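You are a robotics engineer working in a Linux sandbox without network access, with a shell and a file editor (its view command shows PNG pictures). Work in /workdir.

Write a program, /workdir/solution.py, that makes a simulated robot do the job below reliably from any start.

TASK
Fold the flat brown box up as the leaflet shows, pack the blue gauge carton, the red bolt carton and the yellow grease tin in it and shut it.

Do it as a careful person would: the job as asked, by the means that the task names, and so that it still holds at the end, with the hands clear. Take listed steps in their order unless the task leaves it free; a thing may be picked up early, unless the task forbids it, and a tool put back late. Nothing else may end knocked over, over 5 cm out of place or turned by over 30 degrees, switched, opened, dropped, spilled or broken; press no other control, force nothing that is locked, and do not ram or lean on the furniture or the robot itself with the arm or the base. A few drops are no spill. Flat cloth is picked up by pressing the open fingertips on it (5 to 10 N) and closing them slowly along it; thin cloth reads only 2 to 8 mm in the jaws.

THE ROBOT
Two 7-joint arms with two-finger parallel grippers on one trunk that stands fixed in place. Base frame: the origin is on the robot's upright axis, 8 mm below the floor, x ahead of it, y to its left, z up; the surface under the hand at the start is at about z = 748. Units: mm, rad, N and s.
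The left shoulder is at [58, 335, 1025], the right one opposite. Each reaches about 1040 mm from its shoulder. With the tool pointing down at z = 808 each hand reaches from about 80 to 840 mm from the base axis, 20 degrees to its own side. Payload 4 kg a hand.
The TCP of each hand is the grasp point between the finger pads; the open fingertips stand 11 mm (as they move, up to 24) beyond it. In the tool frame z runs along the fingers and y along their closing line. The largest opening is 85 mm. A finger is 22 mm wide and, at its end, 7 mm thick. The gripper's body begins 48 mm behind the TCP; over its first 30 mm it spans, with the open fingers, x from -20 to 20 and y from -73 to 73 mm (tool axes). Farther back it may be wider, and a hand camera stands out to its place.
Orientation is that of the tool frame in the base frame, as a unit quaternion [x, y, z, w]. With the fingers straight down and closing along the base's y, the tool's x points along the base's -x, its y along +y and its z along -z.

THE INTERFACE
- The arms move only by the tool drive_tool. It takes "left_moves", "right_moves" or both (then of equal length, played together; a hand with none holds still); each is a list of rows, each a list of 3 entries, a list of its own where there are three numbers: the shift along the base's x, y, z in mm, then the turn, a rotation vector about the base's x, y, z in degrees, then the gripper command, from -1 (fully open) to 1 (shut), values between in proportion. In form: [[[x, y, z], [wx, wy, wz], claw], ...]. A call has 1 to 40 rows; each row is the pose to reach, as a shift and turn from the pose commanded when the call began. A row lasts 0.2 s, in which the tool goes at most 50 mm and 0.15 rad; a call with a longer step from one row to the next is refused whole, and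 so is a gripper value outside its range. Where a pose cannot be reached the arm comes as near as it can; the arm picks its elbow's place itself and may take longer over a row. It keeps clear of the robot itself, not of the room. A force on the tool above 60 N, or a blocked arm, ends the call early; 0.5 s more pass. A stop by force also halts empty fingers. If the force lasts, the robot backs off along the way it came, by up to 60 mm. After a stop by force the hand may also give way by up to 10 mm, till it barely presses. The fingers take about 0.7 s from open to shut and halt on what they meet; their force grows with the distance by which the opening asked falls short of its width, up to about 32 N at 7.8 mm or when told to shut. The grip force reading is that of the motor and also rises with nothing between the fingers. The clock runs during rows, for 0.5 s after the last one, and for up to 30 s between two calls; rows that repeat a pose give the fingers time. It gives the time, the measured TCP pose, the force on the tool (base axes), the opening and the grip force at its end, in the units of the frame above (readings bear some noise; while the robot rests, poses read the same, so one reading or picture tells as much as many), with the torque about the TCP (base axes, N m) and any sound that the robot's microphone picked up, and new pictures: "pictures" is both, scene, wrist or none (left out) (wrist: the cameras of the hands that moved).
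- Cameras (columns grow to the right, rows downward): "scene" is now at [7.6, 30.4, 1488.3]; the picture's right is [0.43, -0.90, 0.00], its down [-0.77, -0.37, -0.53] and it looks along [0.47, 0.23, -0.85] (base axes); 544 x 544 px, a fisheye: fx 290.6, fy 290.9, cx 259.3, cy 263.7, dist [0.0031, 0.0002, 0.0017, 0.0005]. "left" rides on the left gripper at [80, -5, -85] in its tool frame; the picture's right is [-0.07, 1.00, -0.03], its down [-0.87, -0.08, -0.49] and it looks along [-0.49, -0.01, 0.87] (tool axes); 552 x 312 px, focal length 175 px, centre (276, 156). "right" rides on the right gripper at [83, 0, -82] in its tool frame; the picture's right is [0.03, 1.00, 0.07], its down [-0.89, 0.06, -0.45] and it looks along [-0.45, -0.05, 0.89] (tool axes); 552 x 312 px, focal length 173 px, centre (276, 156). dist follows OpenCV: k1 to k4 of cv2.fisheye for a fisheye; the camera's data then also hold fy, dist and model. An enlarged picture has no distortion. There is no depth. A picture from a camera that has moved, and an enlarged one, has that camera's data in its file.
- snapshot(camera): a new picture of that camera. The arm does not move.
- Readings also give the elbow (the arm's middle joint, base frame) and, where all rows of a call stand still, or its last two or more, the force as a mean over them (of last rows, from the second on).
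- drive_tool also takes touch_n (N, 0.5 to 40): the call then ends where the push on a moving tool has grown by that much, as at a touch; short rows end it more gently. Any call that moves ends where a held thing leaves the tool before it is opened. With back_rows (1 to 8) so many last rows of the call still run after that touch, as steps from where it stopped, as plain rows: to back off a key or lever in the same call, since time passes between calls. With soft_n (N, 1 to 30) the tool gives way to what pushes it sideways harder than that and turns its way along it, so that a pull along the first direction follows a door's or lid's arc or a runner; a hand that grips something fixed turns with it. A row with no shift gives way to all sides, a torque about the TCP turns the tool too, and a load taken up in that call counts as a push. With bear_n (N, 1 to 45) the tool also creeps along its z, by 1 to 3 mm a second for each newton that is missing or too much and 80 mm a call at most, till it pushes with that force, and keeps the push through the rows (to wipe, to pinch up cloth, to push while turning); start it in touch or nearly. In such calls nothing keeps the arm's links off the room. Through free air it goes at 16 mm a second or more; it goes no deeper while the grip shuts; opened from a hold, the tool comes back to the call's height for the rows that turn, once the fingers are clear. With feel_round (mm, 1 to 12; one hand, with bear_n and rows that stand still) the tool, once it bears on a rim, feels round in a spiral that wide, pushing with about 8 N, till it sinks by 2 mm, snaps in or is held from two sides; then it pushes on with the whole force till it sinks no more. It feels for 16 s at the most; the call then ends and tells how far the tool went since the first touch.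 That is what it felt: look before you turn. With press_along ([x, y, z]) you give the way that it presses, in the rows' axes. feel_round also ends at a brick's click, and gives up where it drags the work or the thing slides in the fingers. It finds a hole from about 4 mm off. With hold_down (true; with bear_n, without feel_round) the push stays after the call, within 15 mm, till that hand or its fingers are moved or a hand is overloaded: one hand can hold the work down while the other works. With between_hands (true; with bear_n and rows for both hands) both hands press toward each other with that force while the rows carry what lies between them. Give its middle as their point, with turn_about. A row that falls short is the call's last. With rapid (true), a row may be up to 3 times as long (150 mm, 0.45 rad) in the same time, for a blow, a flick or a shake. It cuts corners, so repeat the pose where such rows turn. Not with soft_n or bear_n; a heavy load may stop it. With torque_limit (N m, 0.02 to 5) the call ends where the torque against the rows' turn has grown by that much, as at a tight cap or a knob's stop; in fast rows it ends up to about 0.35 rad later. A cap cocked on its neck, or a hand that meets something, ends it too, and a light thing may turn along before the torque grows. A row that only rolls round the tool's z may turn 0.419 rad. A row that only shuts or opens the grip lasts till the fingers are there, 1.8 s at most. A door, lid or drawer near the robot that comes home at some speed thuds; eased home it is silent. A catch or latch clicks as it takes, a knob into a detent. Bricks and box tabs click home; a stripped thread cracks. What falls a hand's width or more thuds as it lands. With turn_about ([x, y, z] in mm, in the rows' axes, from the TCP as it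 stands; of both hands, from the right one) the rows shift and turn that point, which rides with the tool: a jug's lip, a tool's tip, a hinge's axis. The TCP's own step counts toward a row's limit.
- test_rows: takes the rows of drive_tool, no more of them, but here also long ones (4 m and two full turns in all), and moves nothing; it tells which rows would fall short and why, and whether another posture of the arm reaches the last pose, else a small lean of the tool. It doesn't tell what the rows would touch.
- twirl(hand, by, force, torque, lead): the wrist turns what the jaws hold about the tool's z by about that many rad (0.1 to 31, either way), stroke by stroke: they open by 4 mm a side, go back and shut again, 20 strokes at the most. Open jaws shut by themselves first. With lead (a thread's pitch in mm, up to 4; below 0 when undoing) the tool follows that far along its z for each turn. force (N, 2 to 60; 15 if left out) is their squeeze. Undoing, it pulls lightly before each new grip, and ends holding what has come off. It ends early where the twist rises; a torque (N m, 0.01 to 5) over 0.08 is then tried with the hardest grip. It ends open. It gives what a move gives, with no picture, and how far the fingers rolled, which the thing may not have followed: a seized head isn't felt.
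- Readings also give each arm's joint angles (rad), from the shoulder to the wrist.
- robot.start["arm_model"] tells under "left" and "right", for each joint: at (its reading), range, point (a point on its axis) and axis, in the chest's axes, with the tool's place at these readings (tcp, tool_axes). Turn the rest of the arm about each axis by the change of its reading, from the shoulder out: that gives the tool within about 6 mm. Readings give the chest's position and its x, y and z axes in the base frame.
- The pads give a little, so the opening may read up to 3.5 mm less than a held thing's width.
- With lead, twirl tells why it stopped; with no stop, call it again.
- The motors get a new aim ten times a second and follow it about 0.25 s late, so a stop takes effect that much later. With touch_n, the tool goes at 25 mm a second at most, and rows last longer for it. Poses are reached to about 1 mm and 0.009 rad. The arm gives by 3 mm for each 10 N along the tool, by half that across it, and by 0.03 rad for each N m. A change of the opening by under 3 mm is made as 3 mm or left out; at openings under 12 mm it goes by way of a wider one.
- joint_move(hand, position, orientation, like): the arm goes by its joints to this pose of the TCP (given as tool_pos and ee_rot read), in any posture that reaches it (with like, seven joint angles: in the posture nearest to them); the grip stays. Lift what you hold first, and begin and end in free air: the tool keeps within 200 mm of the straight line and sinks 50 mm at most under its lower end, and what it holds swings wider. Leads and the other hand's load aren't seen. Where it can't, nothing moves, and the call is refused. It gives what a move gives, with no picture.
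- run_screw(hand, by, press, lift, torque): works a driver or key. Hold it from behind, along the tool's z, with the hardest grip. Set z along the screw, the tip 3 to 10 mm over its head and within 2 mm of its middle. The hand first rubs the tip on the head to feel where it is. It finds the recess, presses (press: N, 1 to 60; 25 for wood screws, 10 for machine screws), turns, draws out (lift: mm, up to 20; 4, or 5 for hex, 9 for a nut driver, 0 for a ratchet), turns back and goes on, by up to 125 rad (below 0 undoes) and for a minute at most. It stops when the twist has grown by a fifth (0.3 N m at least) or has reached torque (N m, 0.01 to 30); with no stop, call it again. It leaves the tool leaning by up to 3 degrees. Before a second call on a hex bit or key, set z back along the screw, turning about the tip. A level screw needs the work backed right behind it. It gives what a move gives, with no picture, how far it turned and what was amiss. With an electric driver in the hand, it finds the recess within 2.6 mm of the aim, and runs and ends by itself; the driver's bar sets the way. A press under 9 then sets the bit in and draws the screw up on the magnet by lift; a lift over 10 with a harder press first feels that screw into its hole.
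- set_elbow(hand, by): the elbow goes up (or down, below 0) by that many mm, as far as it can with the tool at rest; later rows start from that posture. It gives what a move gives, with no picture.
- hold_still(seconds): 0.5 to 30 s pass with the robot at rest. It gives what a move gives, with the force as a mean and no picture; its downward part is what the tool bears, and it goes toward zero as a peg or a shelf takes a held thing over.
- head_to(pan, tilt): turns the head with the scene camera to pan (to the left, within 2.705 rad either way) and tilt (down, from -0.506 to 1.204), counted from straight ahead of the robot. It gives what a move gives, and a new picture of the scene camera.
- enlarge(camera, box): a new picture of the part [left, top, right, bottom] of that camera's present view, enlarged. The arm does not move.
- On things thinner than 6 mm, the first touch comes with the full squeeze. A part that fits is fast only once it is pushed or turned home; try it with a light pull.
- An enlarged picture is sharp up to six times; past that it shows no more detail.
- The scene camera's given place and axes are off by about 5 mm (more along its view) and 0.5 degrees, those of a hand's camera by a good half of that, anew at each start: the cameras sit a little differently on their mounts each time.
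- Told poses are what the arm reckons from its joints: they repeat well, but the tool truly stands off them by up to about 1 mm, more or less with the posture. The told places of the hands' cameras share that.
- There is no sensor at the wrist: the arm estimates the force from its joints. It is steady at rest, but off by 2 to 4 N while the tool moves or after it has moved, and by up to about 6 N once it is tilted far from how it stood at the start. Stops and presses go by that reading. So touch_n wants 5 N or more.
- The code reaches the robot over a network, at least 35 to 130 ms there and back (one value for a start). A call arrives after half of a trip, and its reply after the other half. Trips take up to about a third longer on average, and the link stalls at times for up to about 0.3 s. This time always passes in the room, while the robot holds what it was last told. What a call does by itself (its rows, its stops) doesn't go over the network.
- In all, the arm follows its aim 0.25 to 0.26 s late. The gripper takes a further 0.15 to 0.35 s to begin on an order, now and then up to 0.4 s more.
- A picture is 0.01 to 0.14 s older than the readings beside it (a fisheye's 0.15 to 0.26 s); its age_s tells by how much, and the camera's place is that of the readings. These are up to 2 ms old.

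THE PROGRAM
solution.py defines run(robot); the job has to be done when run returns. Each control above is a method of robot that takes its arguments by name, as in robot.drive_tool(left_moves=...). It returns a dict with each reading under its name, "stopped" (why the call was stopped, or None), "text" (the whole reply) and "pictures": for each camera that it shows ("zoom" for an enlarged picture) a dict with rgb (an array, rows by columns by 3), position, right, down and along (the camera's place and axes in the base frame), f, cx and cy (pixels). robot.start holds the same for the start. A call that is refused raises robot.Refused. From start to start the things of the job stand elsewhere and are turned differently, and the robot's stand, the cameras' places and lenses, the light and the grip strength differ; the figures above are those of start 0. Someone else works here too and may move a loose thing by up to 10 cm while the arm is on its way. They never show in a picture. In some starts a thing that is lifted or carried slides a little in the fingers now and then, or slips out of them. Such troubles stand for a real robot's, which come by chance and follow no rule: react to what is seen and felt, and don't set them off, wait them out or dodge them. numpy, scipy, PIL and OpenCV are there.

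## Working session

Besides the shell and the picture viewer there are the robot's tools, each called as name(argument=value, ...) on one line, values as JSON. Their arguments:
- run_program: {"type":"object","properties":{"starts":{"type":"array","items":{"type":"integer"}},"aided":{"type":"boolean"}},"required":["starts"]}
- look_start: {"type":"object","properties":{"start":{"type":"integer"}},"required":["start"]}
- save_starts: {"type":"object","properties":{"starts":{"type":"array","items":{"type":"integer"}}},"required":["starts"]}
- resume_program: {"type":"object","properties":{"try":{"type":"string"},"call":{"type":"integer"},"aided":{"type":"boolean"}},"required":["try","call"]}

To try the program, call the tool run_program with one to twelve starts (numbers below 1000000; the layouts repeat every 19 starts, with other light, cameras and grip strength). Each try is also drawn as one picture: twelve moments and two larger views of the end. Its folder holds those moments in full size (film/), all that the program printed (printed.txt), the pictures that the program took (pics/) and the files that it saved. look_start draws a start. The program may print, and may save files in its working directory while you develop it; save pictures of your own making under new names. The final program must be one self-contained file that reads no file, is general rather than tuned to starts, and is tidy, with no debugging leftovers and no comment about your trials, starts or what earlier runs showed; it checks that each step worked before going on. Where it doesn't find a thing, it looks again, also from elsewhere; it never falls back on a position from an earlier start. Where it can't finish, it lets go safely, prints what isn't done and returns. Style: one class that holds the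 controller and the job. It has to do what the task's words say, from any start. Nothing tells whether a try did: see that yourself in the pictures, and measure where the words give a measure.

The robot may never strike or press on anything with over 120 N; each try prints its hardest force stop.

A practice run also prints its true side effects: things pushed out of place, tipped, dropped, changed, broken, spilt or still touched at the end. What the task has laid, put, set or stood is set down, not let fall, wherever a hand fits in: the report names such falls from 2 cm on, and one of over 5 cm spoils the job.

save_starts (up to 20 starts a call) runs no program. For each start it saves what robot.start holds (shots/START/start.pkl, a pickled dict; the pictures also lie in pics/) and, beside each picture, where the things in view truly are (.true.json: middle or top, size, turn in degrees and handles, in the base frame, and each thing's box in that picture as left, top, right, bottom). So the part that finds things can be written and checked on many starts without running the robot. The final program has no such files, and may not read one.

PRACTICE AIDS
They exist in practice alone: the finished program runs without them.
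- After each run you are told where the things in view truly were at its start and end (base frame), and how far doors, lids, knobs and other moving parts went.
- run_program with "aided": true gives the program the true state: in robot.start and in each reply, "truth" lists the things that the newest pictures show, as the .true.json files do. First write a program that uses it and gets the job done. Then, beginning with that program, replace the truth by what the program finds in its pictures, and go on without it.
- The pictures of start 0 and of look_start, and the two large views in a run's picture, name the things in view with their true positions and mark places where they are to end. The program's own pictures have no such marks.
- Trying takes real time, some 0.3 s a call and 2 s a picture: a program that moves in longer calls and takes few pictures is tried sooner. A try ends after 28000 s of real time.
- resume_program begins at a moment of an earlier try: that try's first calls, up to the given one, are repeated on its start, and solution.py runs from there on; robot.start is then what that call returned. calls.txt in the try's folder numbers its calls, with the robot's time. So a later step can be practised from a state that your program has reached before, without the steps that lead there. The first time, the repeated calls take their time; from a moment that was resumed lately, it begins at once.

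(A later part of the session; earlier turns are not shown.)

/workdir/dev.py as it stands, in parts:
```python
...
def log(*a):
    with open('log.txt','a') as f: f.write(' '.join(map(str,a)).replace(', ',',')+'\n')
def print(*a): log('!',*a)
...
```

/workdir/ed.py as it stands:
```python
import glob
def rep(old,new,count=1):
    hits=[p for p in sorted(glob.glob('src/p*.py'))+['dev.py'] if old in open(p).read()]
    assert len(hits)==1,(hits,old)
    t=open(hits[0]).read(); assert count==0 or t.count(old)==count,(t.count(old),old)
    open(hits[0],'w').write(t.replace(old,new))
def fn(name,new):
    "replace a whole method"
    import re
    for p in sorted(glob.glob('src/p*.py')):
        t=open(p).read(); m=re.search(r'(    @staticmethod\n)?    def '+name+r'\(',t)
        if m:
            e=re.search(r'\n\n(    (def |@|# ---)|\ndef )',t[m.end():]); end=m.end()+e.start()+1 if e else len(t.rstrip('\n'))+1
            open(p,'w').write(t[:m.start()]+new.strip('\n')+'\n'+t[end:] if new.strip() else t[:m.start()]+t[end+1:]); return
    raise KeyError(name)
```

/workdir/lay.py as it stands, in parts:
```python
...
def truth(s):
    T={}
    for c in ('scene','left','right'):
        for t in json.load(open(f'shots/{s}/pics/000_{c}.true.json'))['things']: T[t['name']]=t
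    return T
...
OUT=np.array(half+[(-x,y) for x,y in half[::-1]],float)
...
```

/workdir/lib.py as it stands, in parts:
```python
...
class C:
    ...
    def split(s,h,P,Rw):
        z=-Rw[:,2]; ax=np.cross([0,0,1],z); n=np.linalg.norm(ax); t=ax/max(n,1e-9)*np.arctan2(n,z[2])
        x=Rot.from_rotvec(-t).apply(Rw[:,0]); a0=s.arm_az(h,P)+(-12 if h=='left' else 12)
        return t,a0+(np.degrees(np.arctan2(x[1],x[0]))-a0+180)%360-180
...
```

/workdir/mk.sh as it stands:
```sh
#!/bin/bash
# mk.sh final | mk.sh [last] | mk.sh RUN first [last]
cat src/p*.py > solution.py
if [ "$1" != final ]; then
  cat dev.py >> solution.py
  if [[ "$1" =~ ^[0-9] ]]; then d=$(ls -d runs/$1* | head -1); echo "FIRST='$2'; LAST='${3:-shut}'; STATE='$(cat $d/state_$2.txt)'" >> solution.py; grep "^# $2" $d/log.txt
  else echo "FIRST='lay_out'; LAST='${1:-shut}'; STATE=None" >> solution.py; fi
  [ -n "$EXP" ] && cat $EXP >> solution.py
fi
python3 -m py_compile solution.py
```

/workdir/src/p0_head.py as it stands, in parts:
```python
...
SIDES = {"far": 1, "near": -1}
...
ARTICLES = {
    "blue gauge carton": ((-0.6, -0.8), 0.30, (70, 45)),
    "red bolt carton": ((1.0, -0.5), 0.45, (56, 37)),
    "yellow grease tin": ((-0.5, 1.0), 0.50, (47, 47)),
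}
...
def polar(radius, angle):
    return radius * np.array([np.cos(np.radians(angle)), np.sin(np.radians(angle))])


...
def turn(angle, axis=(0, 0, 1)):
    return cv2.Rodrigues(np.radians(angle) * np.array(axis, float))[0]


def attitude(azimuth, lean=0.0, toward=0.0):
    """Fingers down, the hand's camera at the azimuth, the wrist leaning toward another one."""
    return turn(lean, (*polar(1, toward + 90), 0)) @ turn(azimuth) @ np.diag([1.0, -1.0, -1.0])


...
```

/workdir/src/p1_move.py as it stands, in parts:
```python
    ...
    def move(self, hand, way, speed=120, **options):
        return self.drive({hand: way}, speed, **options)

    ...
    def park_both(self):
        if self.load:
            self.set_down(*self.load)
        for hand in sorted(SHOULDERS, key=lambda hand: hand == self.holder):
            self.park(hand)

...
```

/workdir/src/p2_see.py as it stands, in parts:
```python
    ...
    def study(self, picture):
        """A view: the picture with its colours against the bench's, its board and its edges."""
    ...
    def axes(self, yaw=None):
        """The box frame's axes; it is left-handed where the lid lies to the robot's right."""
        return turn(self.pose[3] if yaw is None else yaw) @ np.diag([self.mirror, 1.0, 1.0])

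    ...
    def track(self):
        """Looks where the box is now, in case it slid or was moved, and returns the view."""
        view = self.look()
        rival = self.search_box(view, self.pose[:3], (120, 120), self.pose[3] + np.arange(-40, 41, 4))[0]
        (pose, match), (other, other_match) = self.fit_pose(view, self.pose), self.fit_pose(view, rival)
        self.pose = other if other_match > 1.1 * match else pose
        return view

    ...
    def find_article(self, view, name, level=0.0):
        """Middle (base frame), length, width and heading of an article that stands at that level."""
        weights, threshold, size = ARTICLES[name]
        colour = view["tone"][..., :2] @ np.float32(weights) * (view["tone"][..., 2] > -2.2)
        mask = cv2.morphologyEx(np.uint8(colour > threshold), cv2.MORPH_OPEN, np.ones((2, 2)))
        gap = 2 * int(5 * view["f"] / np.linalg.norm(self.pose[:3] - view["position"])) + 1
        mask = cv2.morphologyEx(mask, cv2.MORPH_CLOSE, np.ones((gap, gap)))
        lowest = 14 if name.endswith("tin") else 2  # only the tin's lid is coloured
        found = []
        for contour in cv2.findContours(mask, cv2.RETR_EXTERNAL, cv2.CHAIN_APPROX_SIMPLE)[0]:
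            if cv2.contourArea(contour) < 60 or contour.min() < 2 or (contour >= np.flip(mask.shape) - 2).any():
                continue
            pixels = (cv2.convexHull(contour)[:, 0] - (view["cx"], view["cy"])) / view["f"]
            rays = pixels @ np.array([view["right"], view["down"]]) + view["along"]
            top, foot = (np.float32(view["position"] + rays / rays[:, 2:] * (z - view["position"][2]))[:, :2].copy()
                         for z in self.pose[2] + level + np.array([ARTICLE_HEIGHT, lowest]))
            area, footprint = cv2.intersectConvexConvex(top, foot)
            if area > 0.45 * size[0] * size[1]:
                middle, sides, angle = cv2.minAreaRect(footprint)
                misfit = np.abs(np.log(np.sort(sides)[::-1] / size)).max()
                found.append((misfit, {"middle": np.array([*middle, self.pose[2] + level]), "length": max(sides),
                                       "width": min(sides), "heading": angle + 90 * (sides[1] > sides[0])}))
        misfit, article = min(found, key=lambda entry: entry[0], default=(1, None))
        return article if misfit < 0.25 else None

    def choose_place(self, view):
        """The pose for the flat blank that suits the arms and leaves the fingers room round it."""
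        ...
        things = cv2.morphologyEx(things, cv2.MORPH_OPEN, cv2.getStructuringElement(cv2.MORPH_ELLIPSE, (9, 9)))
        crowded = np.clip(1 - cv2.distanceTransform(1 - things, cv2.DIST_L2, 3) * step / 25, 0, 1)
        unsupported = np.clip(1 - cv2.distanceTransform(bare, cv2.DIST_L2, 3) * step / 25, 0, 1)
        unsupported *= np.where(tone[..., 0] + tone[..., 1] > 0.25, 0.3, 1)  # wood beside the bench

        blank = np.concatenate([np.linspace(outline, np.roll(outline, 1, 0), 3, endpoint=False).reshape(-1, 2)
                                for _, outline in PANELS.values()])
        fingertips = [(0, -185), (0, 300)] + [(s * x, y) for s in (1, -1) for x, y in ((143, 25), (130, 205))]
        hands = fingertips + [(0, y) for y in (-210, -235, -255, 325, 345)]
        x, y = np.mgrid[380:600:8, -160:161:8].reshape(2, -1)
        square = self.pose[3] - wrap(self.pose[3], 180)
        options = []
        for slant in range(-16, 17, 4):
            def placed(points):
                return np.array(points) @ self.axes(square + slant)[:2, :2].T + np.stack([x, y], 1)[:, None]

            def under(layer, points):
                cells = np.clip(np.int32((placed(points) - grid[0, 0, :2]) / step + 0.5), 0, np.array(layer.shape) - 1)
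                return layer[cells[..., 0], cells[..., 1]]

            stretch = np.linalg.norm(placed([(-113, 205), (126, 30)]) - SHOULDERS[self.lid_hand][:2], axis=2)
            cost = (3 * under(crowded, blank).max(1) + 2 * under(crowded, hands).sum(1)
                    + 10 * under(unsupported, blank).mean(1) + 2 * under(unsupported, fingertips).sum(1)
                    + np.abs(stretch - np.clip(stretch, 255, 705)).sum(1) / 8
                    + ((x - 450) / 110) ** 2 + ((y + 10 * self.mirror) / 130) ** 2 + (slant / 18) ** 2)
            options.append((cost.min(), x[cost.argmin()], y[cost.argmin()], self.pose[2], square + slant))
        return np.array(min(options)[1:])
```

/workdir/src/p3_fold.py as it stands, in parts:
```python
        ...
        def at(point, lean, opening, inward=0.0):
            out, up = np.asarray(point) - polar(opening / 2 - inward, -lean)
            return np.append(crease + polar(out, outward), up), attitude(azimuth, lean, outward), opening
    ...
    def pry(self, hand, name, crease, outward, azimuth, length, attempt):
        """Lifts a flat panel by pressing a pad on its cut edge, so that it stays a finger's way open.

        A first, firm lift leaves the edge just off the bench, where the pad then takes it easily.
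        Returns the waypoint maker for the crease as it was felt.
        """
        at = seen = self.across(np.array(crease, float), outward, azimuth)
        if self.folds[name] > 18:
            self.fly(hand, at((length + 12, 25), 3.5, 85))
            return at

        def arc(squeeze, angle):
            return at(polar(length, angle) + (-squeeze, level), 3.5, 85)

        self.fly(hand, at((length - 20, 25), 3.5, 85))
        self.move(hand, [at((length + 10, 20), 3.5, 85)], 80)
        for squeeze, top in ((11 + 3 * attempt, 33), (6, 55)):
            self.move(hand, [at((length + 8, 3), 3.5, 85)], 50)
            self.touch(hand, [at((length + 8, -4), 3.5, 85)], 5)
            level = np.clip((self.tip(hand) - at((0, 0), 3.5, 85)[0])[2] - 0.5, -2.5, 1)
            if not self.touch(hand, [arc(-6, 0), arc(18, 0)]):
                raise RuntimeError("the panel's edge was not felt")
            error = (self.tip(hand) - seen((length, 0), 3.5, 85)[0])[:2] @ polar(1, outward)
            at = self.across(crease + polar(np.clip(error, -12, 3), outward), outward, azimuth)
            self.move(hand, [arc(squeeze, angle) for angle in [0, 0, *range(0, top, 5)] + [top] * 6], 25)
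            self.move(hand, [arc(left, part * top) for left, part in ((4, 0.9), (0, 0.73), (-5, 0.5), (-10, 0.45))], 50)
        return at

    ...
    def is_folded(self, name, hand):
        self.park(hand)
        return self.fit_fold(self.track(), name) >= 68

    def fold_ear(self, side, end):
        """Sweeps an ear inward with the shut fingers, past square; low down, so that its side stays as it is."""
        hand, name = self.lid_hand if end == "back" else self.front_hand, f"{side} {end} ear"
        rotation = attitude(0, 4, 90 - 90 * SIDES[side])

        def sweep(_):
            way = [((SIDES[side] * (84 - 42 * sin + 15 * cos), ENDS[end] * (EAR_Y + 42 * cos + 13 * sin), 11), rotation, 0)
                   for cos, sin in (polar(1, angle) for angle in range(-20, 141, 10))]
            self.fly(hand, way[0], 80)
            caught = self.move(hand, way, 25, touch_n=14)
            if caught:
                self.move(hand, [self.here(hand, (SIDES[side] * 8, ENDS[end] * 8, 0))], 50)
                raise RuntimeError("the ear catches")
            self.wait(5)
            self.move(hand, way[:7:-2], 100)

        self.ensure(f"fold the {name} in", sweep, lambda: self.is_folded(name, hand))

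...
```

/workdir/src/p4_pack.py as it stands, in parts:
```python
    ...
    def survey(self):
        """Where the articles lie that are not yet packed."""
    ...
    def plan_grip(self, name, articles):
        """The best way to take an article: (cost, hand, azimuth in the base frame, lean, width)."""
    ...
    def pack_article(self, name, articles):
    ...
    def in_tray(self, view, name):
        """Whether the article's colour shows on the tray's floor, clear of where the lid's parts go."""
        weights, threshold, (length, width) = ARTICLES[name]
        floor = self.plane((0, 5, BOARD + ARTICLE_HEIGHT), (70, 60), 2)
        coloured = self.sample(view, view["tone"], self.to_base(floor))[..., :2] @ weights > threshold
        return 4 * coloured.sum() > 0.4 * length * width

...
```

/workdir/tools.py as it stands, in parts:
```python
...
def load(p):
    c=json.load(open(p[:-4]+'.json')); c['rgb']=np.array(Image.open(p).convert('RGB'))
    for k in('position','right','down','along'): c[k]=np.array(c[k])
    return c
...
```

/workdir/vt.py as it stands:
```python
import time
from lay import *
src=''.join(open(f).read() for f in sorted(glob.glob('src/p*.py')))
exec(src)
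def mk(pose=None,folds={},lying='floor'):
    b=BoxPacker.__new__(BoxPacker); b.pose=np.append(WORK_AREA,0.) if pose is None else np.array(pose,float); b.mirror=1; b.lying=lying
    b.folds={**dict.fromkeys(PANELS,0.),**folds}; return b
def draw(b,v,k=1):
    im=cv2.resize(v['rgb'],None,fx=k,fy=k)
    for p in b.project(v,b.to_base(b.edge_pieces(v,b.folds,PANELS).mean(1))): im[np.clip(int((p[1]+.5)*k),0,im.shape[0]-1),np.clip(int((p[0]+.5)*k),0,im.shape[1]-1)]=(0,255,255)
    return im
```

```bash
cd /workdir && cat lay.py | head -30; ls shots | tr '\n' ' '; ls runs/066_start11/pics | head -8 | tr '\n' ' '; ls runs/066_start11; grep -h "^\* goal" runs/059*/log.txt runs/060*/log.txt runs/066*/log.txt | wc -l
```

```text
from tools import *
def truth(s):
    T={}
    for c in ('scene','left','right'):
        for t in json.load(open(f'shots/{s}/pics/000_{c}.true.json'))['things']: T[t['name']]=t
    return T
half=[(0,-170),(76,-170),(82,-120),(84,-127),(116,-127),(126,-108),(128,-68),(128,68),(126,103),(116,122),(84,122),(77,125),(89,130),(99,140),(115,167),(115,229),(77,244),(72,252),(60,289),(0,289)]
OUT=np.array(half+[(-x,y) for x,y in half[::-1]],float)
if __name__=='__main__':
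  W=Image.new('RGB',(1750,1040))
  for s in range(19):
    T=truth(s); b=T['flat brown box']; c=load(f'shots/{s}/pics/000_scene.png'); k=3.2
    v,u=np.mgrid[0:260,0:350]; P=np.stack([1000-v*k,620-u*k,np.full(u.shape,b['centre'][2])],-1)
    m=proj(c,P).astype(np.float32); im=cv2.remap(c['rgb'],m[...,0],m[...,1],cv2.INTER_LINEAR)
    a=np.radians(b['yaw']); Q=OUT@np.array([[np.cos(a),np.sin(a)],[-np.sin(a),np.cos(a)]])+b['centre'][:2]
    cv2.polylines(im,[np.int32(np.stack([(620-Q[:,1])/k,(1000-Q[:,0])/k],-1))],True,(0,255,255),1)
    for n,col in(('blue gauge carton',(0,0,255)),('red bolt carton',(255,0,0)),('yellow grease tin',(255,255,0))):
        if n in T: p=T[n]['centre']; cv2.circle(im,(int((620-p[1])/k),int((1000-p[0])/k)),9,col,1)
    cv2.putText(im,str(s),(3,15),0,.5,(255,255,0),1); W.paste(Image.fromarray(im),(s%5*350,s//5*260))
  W.save('pics/all.png')
0 1 10 11 12 13 14 15 16 17 18 19 2 20 21 22 23 24 25 26 27 28 29 3 30 31 32 33 34 35 36 37 38 39 4 40 41 42 43 44 45 46 47 48 49 5 50 51 52 53 54 55 56 57 58 59 6 7 8 9 000_left.json 000_left.png 000_right.json 000_right.png 000_scene.json 000_scene.png 005_scene.json 005_scene.png calls.txt
film
film.png
log.txt
pics
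printed.txt
solution.py
state_fold_ears.txt
state_fold_front.txt
state_fold_lid_parts.txt
state_lay_out.txt
state_raise_back.txt
state_raise_sides.txt
22
```

```bash
cd /workdir && cat > t5.py <<'EOF'
from vt import *
import re,sys
Z={'side':(130,153,19,41),'wing':(115,140,194,216),'front':(-11,11,-204,-170),'flap':(-11,11,289,326),'nside':(-153,-130,19,41),'nwing':(-140,-115,194,216)}
def clear(b,g,T):
    out=[]
    for n in ARTICLES:
        t=T.get(n)
        if not t: continue
        sz=t['size']; c=np.array([polar(1,a) for a in range(0,360,10)]) if 'tin' in n else np.concatenate([np.linspace(p,q,12) for p,q in zip([(-1,-1),(1,-1),(1,1),(-1,1)],[(1,-1),(1,1),(-1,1),(-1,-1)])])
        P=(c*np.array(sz[:2])/2)@turn(t['yaw'])[:2,:2].T+t['centre'][:2]; Q=(P-g[:2])@b.axes(g[3])[:2,:2]
        for k,(x0,x1,y0,y1) in Z.items(): out.append((round(np.hypot(np.maximum(0,np.maximum(x0-Q[:,0],Q[:,0]-x1)),np.maximum(0,np.maximum(y0-Q[:,1],Q[:,1]-y1))).min()),k,n[0]))
        out.append((round(min(-cv2.pointPolygonTest(np.float32(OUT),tuple(map(float,q)),True) for q in Q)),'blank',n[0]))
    return [o for o in sorted(out) if o[0]<22][:3]
for d in sorted(sum([glob.glob(f'runs/{r}_*') for r in (sys.argv[1:] or ('059','060','066'))],[]),key=lambda d:int(d.split('start')[1])%19):
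    m=re.search(r'goal (\S+) from (\S+)',open(d+'/log.txt').read()); s=int(d.split('start')[1])%19
    b=mk(eval(m[2])); b.lid_hand='left'
    if np.cos(np.radians(b.pose[3]))<0: b.mirror=-1; b.lid_hand='right'
    v=b.study(load(sorted(glob.glob(d+'/pics/*_zoom.png'))[0])); g=b.choose_place(v)
    T={**truth(s+38),**truth(s+19),**truth(s)}
    print(s,np.round(g[[0,1,3]]).astype(int).tolist(),'' if np.allclose(g[[0,1,3]],np.array(eval(m[1]))[[0,1,3]],atol=.2) else 'was '+m[1],*[f'{k}:{n}{c}' for c,k,n in clear(b,g,T)])
EOF
python3 t5.py
```

```text
0 [492, -48, 0] 
1 [412, 72, 356] 
2 [476, -56, 0] 
2 [484, -24, 8] 
3 [484, -16, 0] 
3 [484, -16, 0] 
3 [484, -8, 0] 
4 [500, -56, 348] 
6 [476, -32, -4] 
7 [452, -56, 0]  wing:y20
8 [588, 32, 4] 
9 [460, -128, 12]  wing:y14
10 [492, 24, 0] 
11 [420, -24, 4]  wing:b3 blank:b15
12 [516, 16, -4]  blank:b9
13 [532, 16, -12] 
13 [532, 16, -12] 
14 [532, 16, -4] 
15 [444, -8, 360] 
16 [492, 40, 356] 
17 [492, -32, -4]  blank:y12
18 [468, 8, 180] 
```

```bash
cd /workdir && cat > e4.py <<'EOF'
from ed import *
rep('''        hands = fingertips + [(0, y) for y in (-210, -235, -255, 325, 345)]
''','''        fingers = [(1.05 * x + dx, 1.02 * y + dy) for x, y in fingertips for dx, dy in product((-4, 4), (-12, 8))]
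        hands = [(0, y) for y in (-210, -235, -255, 325, 345)]
''')
rep('''            cost = (3 * under(crowded, blank).max(1) + 2 * under(crowded, hands).sum(1)
''','''            cost = (4 * under(crowded, blank).max(1) + 8 * under(crowded, fingers).max(1) + 2 * under(crowded, hands).sum(1)
''')
rep('rotation = attitude(0, 4, 90 - 90 * SIDES[side])','rotation = attitude(0, 3, 0) if side == "far" else attitude(0, 9, 180)')
rep('sweep, lambda: self.is_folded(name, hand))','sweep, lambda: self.is_folded(name, hand), 4)')
rep('(70, 45)),','(67, 42)),'); rep('(56, 37)),','(53, 34)),'); rep('(47, 47)),','(42, 41)),')
rep('''                misfit = np.abs(np.log(np.sort(sides)[::-1] / size)).max()
''','''                misfit = np.abs(np.log(np.sort(sides)[::-1] / size)).max()
                if name.endswith("tin"):
                    sides = [max(sides) + 3] * 2
''')
fn('pack','''
    def all_packed(self):
        self.park_both()
        view = self.track()
        self.packed = [name for name in ARTICLES if self.in_tray(view, name)]
        return len(self.packed) == len(ARTICLES)

    def pack_next(self, _):
        articles = self.survey()
        grips = {name: self.plan_grip(name, articles) for name in ARTICLES if name in articles}
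        name = min((name for name in grips if grips[name]), key=lambda name: grips[name][0] > 20, default=None)
        if not name:
            raise RuntimeError("no article is to be seen within reach")
        try:
            self.pack_article(name, articles)
        except RuntimeError:
            _, hand, azimuth, *_ = grips[name]
            self.failed_grips[name, hand].append(azimuth)
            raise

    def pack(self):
        rounds = 0
        while not self.all_packed():
            rounds += 1
            if rounds > 16:
                raise RuntimeError("not in the box: " + ", ".join(name for name in ARTICLES if name not in self.packed))
            articles = self.survey()
            grips = {name: self.plan_grip(name, articles) for name in ARTICLES if name in articles}
            name = min((name for name in grips if grips[name]), key=lambda name: grips[name][0] > 20, default=None)
            if not name:
                continue
            try:
                self.pack_article(name, articles)
            except RuntimeError as trouble:
                print(f"pack the {name}: {trouble}")
                _, hand, azimuth, *_ = grips[name]
                self.failed_grips[name, hand].append(azimuth)
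''')
fn('pack_next','')
EOF
python3 e4.py; python3 t5.py; sed -n '/def all_packed/,/# ---/p' src/p4_pack.py | head -14
```

```text
0 [492, -48, 0] 
1 [412, 72, 356] 
2 [484, -56, 4] was [476.0,-56.0,745.7,-0.0]
2 [476, -24, 8] was [484.0,-24.0,744.3,8.0]
3 [484, -16, 0] 
3 [484, -16, 0] 
3 [484, -8, 0] 
4 [500, -56, 348] 
6 [476, -32, -4] 
7 [444, -56, 0] was [452.0,-56.0,734.6,0.0]
8 [588, 32, 4] 
9 [452, -128, 12] was [460.0,-128.0,741.3,12.0] wing:y21
10 [492, 24, 0] 
11 [404, -24, 4] was [420.0,-24.0,743.5,4.0] wing:b12
12 [516, 16, -4]  blank:b9
13 [532, 16, -12] 
13 [532, 16, -12] 
14 [532, 16, -4] 
15 [444, -8, 360] 
16 [492, 40, 356] 
17 [492, -32, -4]  blank:y12
18 [468, 8, 180] 
    def all_packed(self):
        self.park_both()
        view = self.track()
        self.packed = [name for name in ARTICLES if self.in_tray(view, name)]
        return len(self.packed) == len(ARTICLES)

    def pack(self):
        rounds = 0
        while not self.all_packed():
            rounds += 1
            if rounds > 16:
                raise RuntimeError("not in the box: " + ", ".join(name for name in ARTICLES if name not in self.packed))
            articles = self.survey()
            grips = {name: self.plan_grip(name, articles) for name in ARTICLES if name in articles}
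```

```bash
cd /workdir && cat > t6.py <<'EOF'
from vt import *
import re,sys
for d in sorted(sum([glob.glob(f'runs/{r}_*') for r in (sys.argv[1:] or ('059','060','066'))],[])):
    s=int(d.split('start')[1])%19; T={**truth(s+38),**truth(s+19),**truth(s)}; box=None; name=None; out={}; jumps=[]
    for l in open(d+'/log.txt'):
        m=re.search(r'box=(\[.*?\]),(-?\d+)',l)
        if m:
            nb=np.array(eval(m[1])+[int(m[2])],float)
            if box is not None and np.hypot(*(nb-box)[:2])>25 and ' slide ' not in l: jumps.append(l.split()[:2]+[round(np.hypot(*(nb-box)[:2]))])
            box=nb
        m=re.match(r'\* grip (.*?) \(',l)
        if m: name=m[1]
        m=re.search(r'pick_up . (\[.*?\])',l)
        if m and eval(m[1])[2]<14 and name not in out and name in T:
            p=np.array(eval(m[1])); p[0]*=-1 if s==18 else 1
            out[name]=round(np.linalg.norm((turn(box[3])@p)[:2]+box[:2]-T[name]['centre'][:2]))
    print(d[5:],list(out.values()),jumps)
EOF
python3 t6.py
```

```text
059_start0 [2, 4, 3] []
059_start1 [3, 3, 1] []
059_start13 [2, 4, 0] []
059_start18 [2, 3, 4] []
059_start2 [2, 3] []
059_start3 [] []
060_start12 [12, 9, 7] []
060_start13 [2, 0, 4] []
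060_start17 [5, 1] []
060_start3 [] []
060_start4 [1, 1, 5] []
060_start6 [2, 3, 2] []
060_start7 [2, 4, 1] []
060_start9 [2, 2, 1] []
066_start10 [3, 1, 0] []
066_start11 [] []
066_start14 [1, 4, 1] []
066_start15 [1, 1, 3] []
066_start16 [4, 3, 2] []
066_start21 [97, 2, 4] []
066_start22 [1, 2, 2] []
066_start8 [1, 3, 2] []
```

```bash
cd /workdir && sed -n '/^# pack/,$p' runs/066_start21/log.txt | grep -v "fit \|jaws" | cut -c1-110 | head -16; grep -B14 "side is not between" runs/066_start21/log.txt | grep -v "fit \|fly" | cut -c1-130; grep -m12 "pry\|push_over\|pinch" runs/066_start21/log.txt | cut -c1-130
```

```text
# pack call 259 t 731.9
* 260 track [0.5,-0.5,-0.1] -0.2
* 261 blue [-5.2,1.7] [-2.1,-3.8] -0.4
* 261 red [-5.6,1.2] [-4.0,-2.6] 0.6
* 261 yellow None
* 262 blue None
* 262 red [-5.4,1.5] [-2.2,-2.1] 0.2
* 262 yellow None
* 263 blue [-4.2,2.1] [-2.1,-3.6] -0.5
* 263 red [-5.2,1.5] [-2.3,-1.8] 0.2
* 263 yellow None
  264 fly l [119.6,190.0,189.2] F [0,2,1] [1,2,0] w 85.2    [39,42,47,73,-31,75,-91]
  266 fly l [-45.2,401.5,233.4] F [0,0,0] [2,0,0] w 85.2    [20,8,31,110,-5,62,13]
* 266 blue [3.4,4.1] [-5.2,-6.5] 2.3
* 266 red [0.7,3.2] [-3.6,-4.2] -2.2
* 266 yellow [0.7,1.9] [-4.1,-5.3] 
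  27 pry r [-93.6,-30.0,3.7] F [2,2,1] [3,6,34] w 85.2   STOP 
  28 pry r [-81.6,-29.8,2.8] F [-1,1,0] [3,5,33] w 85.2   STOP 
  29 pry r [-55.7,-30.7,41.8] F [0,0,-1] [3,4,33] w 85.2    
  30 pry r [-87.3,-30.4,23.1] F [1,0,0] [3,4,33] w 85.2    
  31 push_over r [-86.4,-29.5,9.2] F [1,-1,1] [3,4,33] w 70.4    
  32 push_over r [-47.8,-30.2,32.9] F [0,0,-2] [3,4,35] w 70.4    
  33 pinch r [-80.3,-29.8,28.8] F [2,0,1] [3,4,35] w 0.0    
  35 release_hold l [-0.2,28.9,14.0] F [2,-1,0] [2,0,1] w 0.0  box=[497,-83,743],43,0  
* 37 track [0.8,0.2,-0.1] 0.1
* 37 fold near side 1 0.0
! slide the blank into place: the side is not between the fingers
  20 pry r [-95.6,-30.4,22.7] F [0,-1,0] [1,6,34] w 85.2    
  21 pry r [-94.5,-30.3,5.5] F [3,-1,0] [1,6,34] w 85.2    
  22 pry r [-94.0,-30.2,2.9] F [2,-2,2] [1,6,34] w 85.2   STOP 
  23 pry r [-85.8,-30.0,2.7] F [0,-1,1] [1,5,34] w 85.2  box=[499,-87,743],42,0 STOP 
  24 pry r [-66.8,-29.8,28.3] F [2,2,-2] [3,6,34] w 85.2  box=[503,-84,743],43,0  
  25 pry r [-94.2,-30.1,14.1] F [1,0,1] [3,6,34] w 85.2  box=[503,-85,743],43,0  
  26 pry r [-93.2,-30.2,5.2] F [1,1,0] [3,6,34] w 85.2    
  27 pry r [-93.6,-30.0,3.7] F [2,2,1] [3,6,34] w 85.2   STOP 
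  28 pry r [-81.6,-29.8,2.8] F [-1,1,0] [3,5,33] w 85.2   STOP 
  29 pry r [-55.7,-30.7,41.8] F [0,0,-1] [3,4,33] w 85.2    
  30 pry r [-87.3,-30.4,23.1] F [1,0,0] [3,4,33] w 85.2    
  31 push_over r [-86.4,-29.5,9.2] F [1,-1,1] [3,4,33] w 70.4    
```

```bash
cd /workdir && sed -n '/grip blue/,$p' runs/066_start21/log.txt | grep -v "fit \|jaws" | cut -c1-90 | head -9; grep -A14 "side is not between" runs/066_start21/log.txt | grep  "pry\|bear" | cut -c1-130;  sed -n '/^  1[6-9] /p' runs/066_start21/log.txt | cut -c1-130
```

```text
* grip blue gauge carton ('right',[6.1,90.6,10.0,40.2])
  267 fly r [202.5,-191.1,158.3] F [1,0,-1] [-1,1,0] w 84.8    [9,61,6,30,-15,87,85]
  268 pick_up r [205.0,-171.7,49.8] F [2,-1,2] [0,1,0] w 84.8    
* 269 blue [2.1,0.2] [-1.2,-2.3] 0.2
  270 fly r [171.3,-150.8,158.9] F [2,2,-1] [0,1,0] w 84.8    [13,54,5,44,-15,79,86]
  271 pick_up r [173.5,-131.9,49.9] F [0,0,0] [0,1,0] w 84.8    
* 272 blue [2.2,0.9] [-2.5,-0.6] 0.3
  273 fly r [144.0,-121.4,158.6] F [0,1,0] [0,1,0] w 84.8    [17,49,7,55,-16,73,80]
  274 pick_up r [147.3,-103.1,49.8] F [2,1,0] [0,1,0] w 84.8    
  40 bear_down l [-0.2,21.0,5.1] F [3,9,35] [2,-1,0] w 0.0  box=[499,-85,743],43,0  
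  43 pry r [-96.8,-29.8,22.6] F [2,0,1] [3,8,35] w 84.8    
  44 pry r [-94.2,-29.8,5.6] F [2,1,2] [2,8,34] w 84.8  box=[500,-86,743],43,0  
  45 pry r [-93.7,-30.0,3.3] F [1,1,3] [2,7,34] w 84.8   STOP 
  46 pry r [-86.1,-29.7,2.8] F [0,-1,1] [2,7,34] w 84.8   STOP 
  47 pry r [-63.9,-30.1,28.4] F [0,1,1] [6,4,34] w 84.8  Ls=4 box=[505,-83,743],44,0  
  48 pry r [-93.8,-30.0,14.9] F [1,0,0] [6,4,34] w 84.8    
  49 pry r [-93.8,-29.4,4.9] F [0,-1,1] [6,4,34] w 84.8    
  16 hold l [-0.5,24.7,12.9] F [2,0,3] [0,1,-1] w 0.0    
  17 bear_down l [-0.1,20.7,5.3] F [1,8,36] [0,1,-1] w 0.0  box=[498,-86,743],42,0  
  19 fly r [-65.9,-30.0,28.3] F [2,0,1] [1,6,34] w 85.2  box=[499,-86,743],42,0  [22,38,0,109,-3,28,-67]
```

```bash
cd /workdir && cat > e5.py <<'EOF'
from ed import *
rep('''        self.move(hand, [at((length + 10, 20), 3.5, 85)], 80)
''','''        low = 8 + polar(length, self.folds[name])[1]  # coming from over the panel, no finger lands on an article
        self.move(hand, [at((out, low), 3.5, 85) for out in (length - 20, length + 14)], 40)
''')
EOF
python3 e5.py; ./mk.sh
```

```text
(no output)
```

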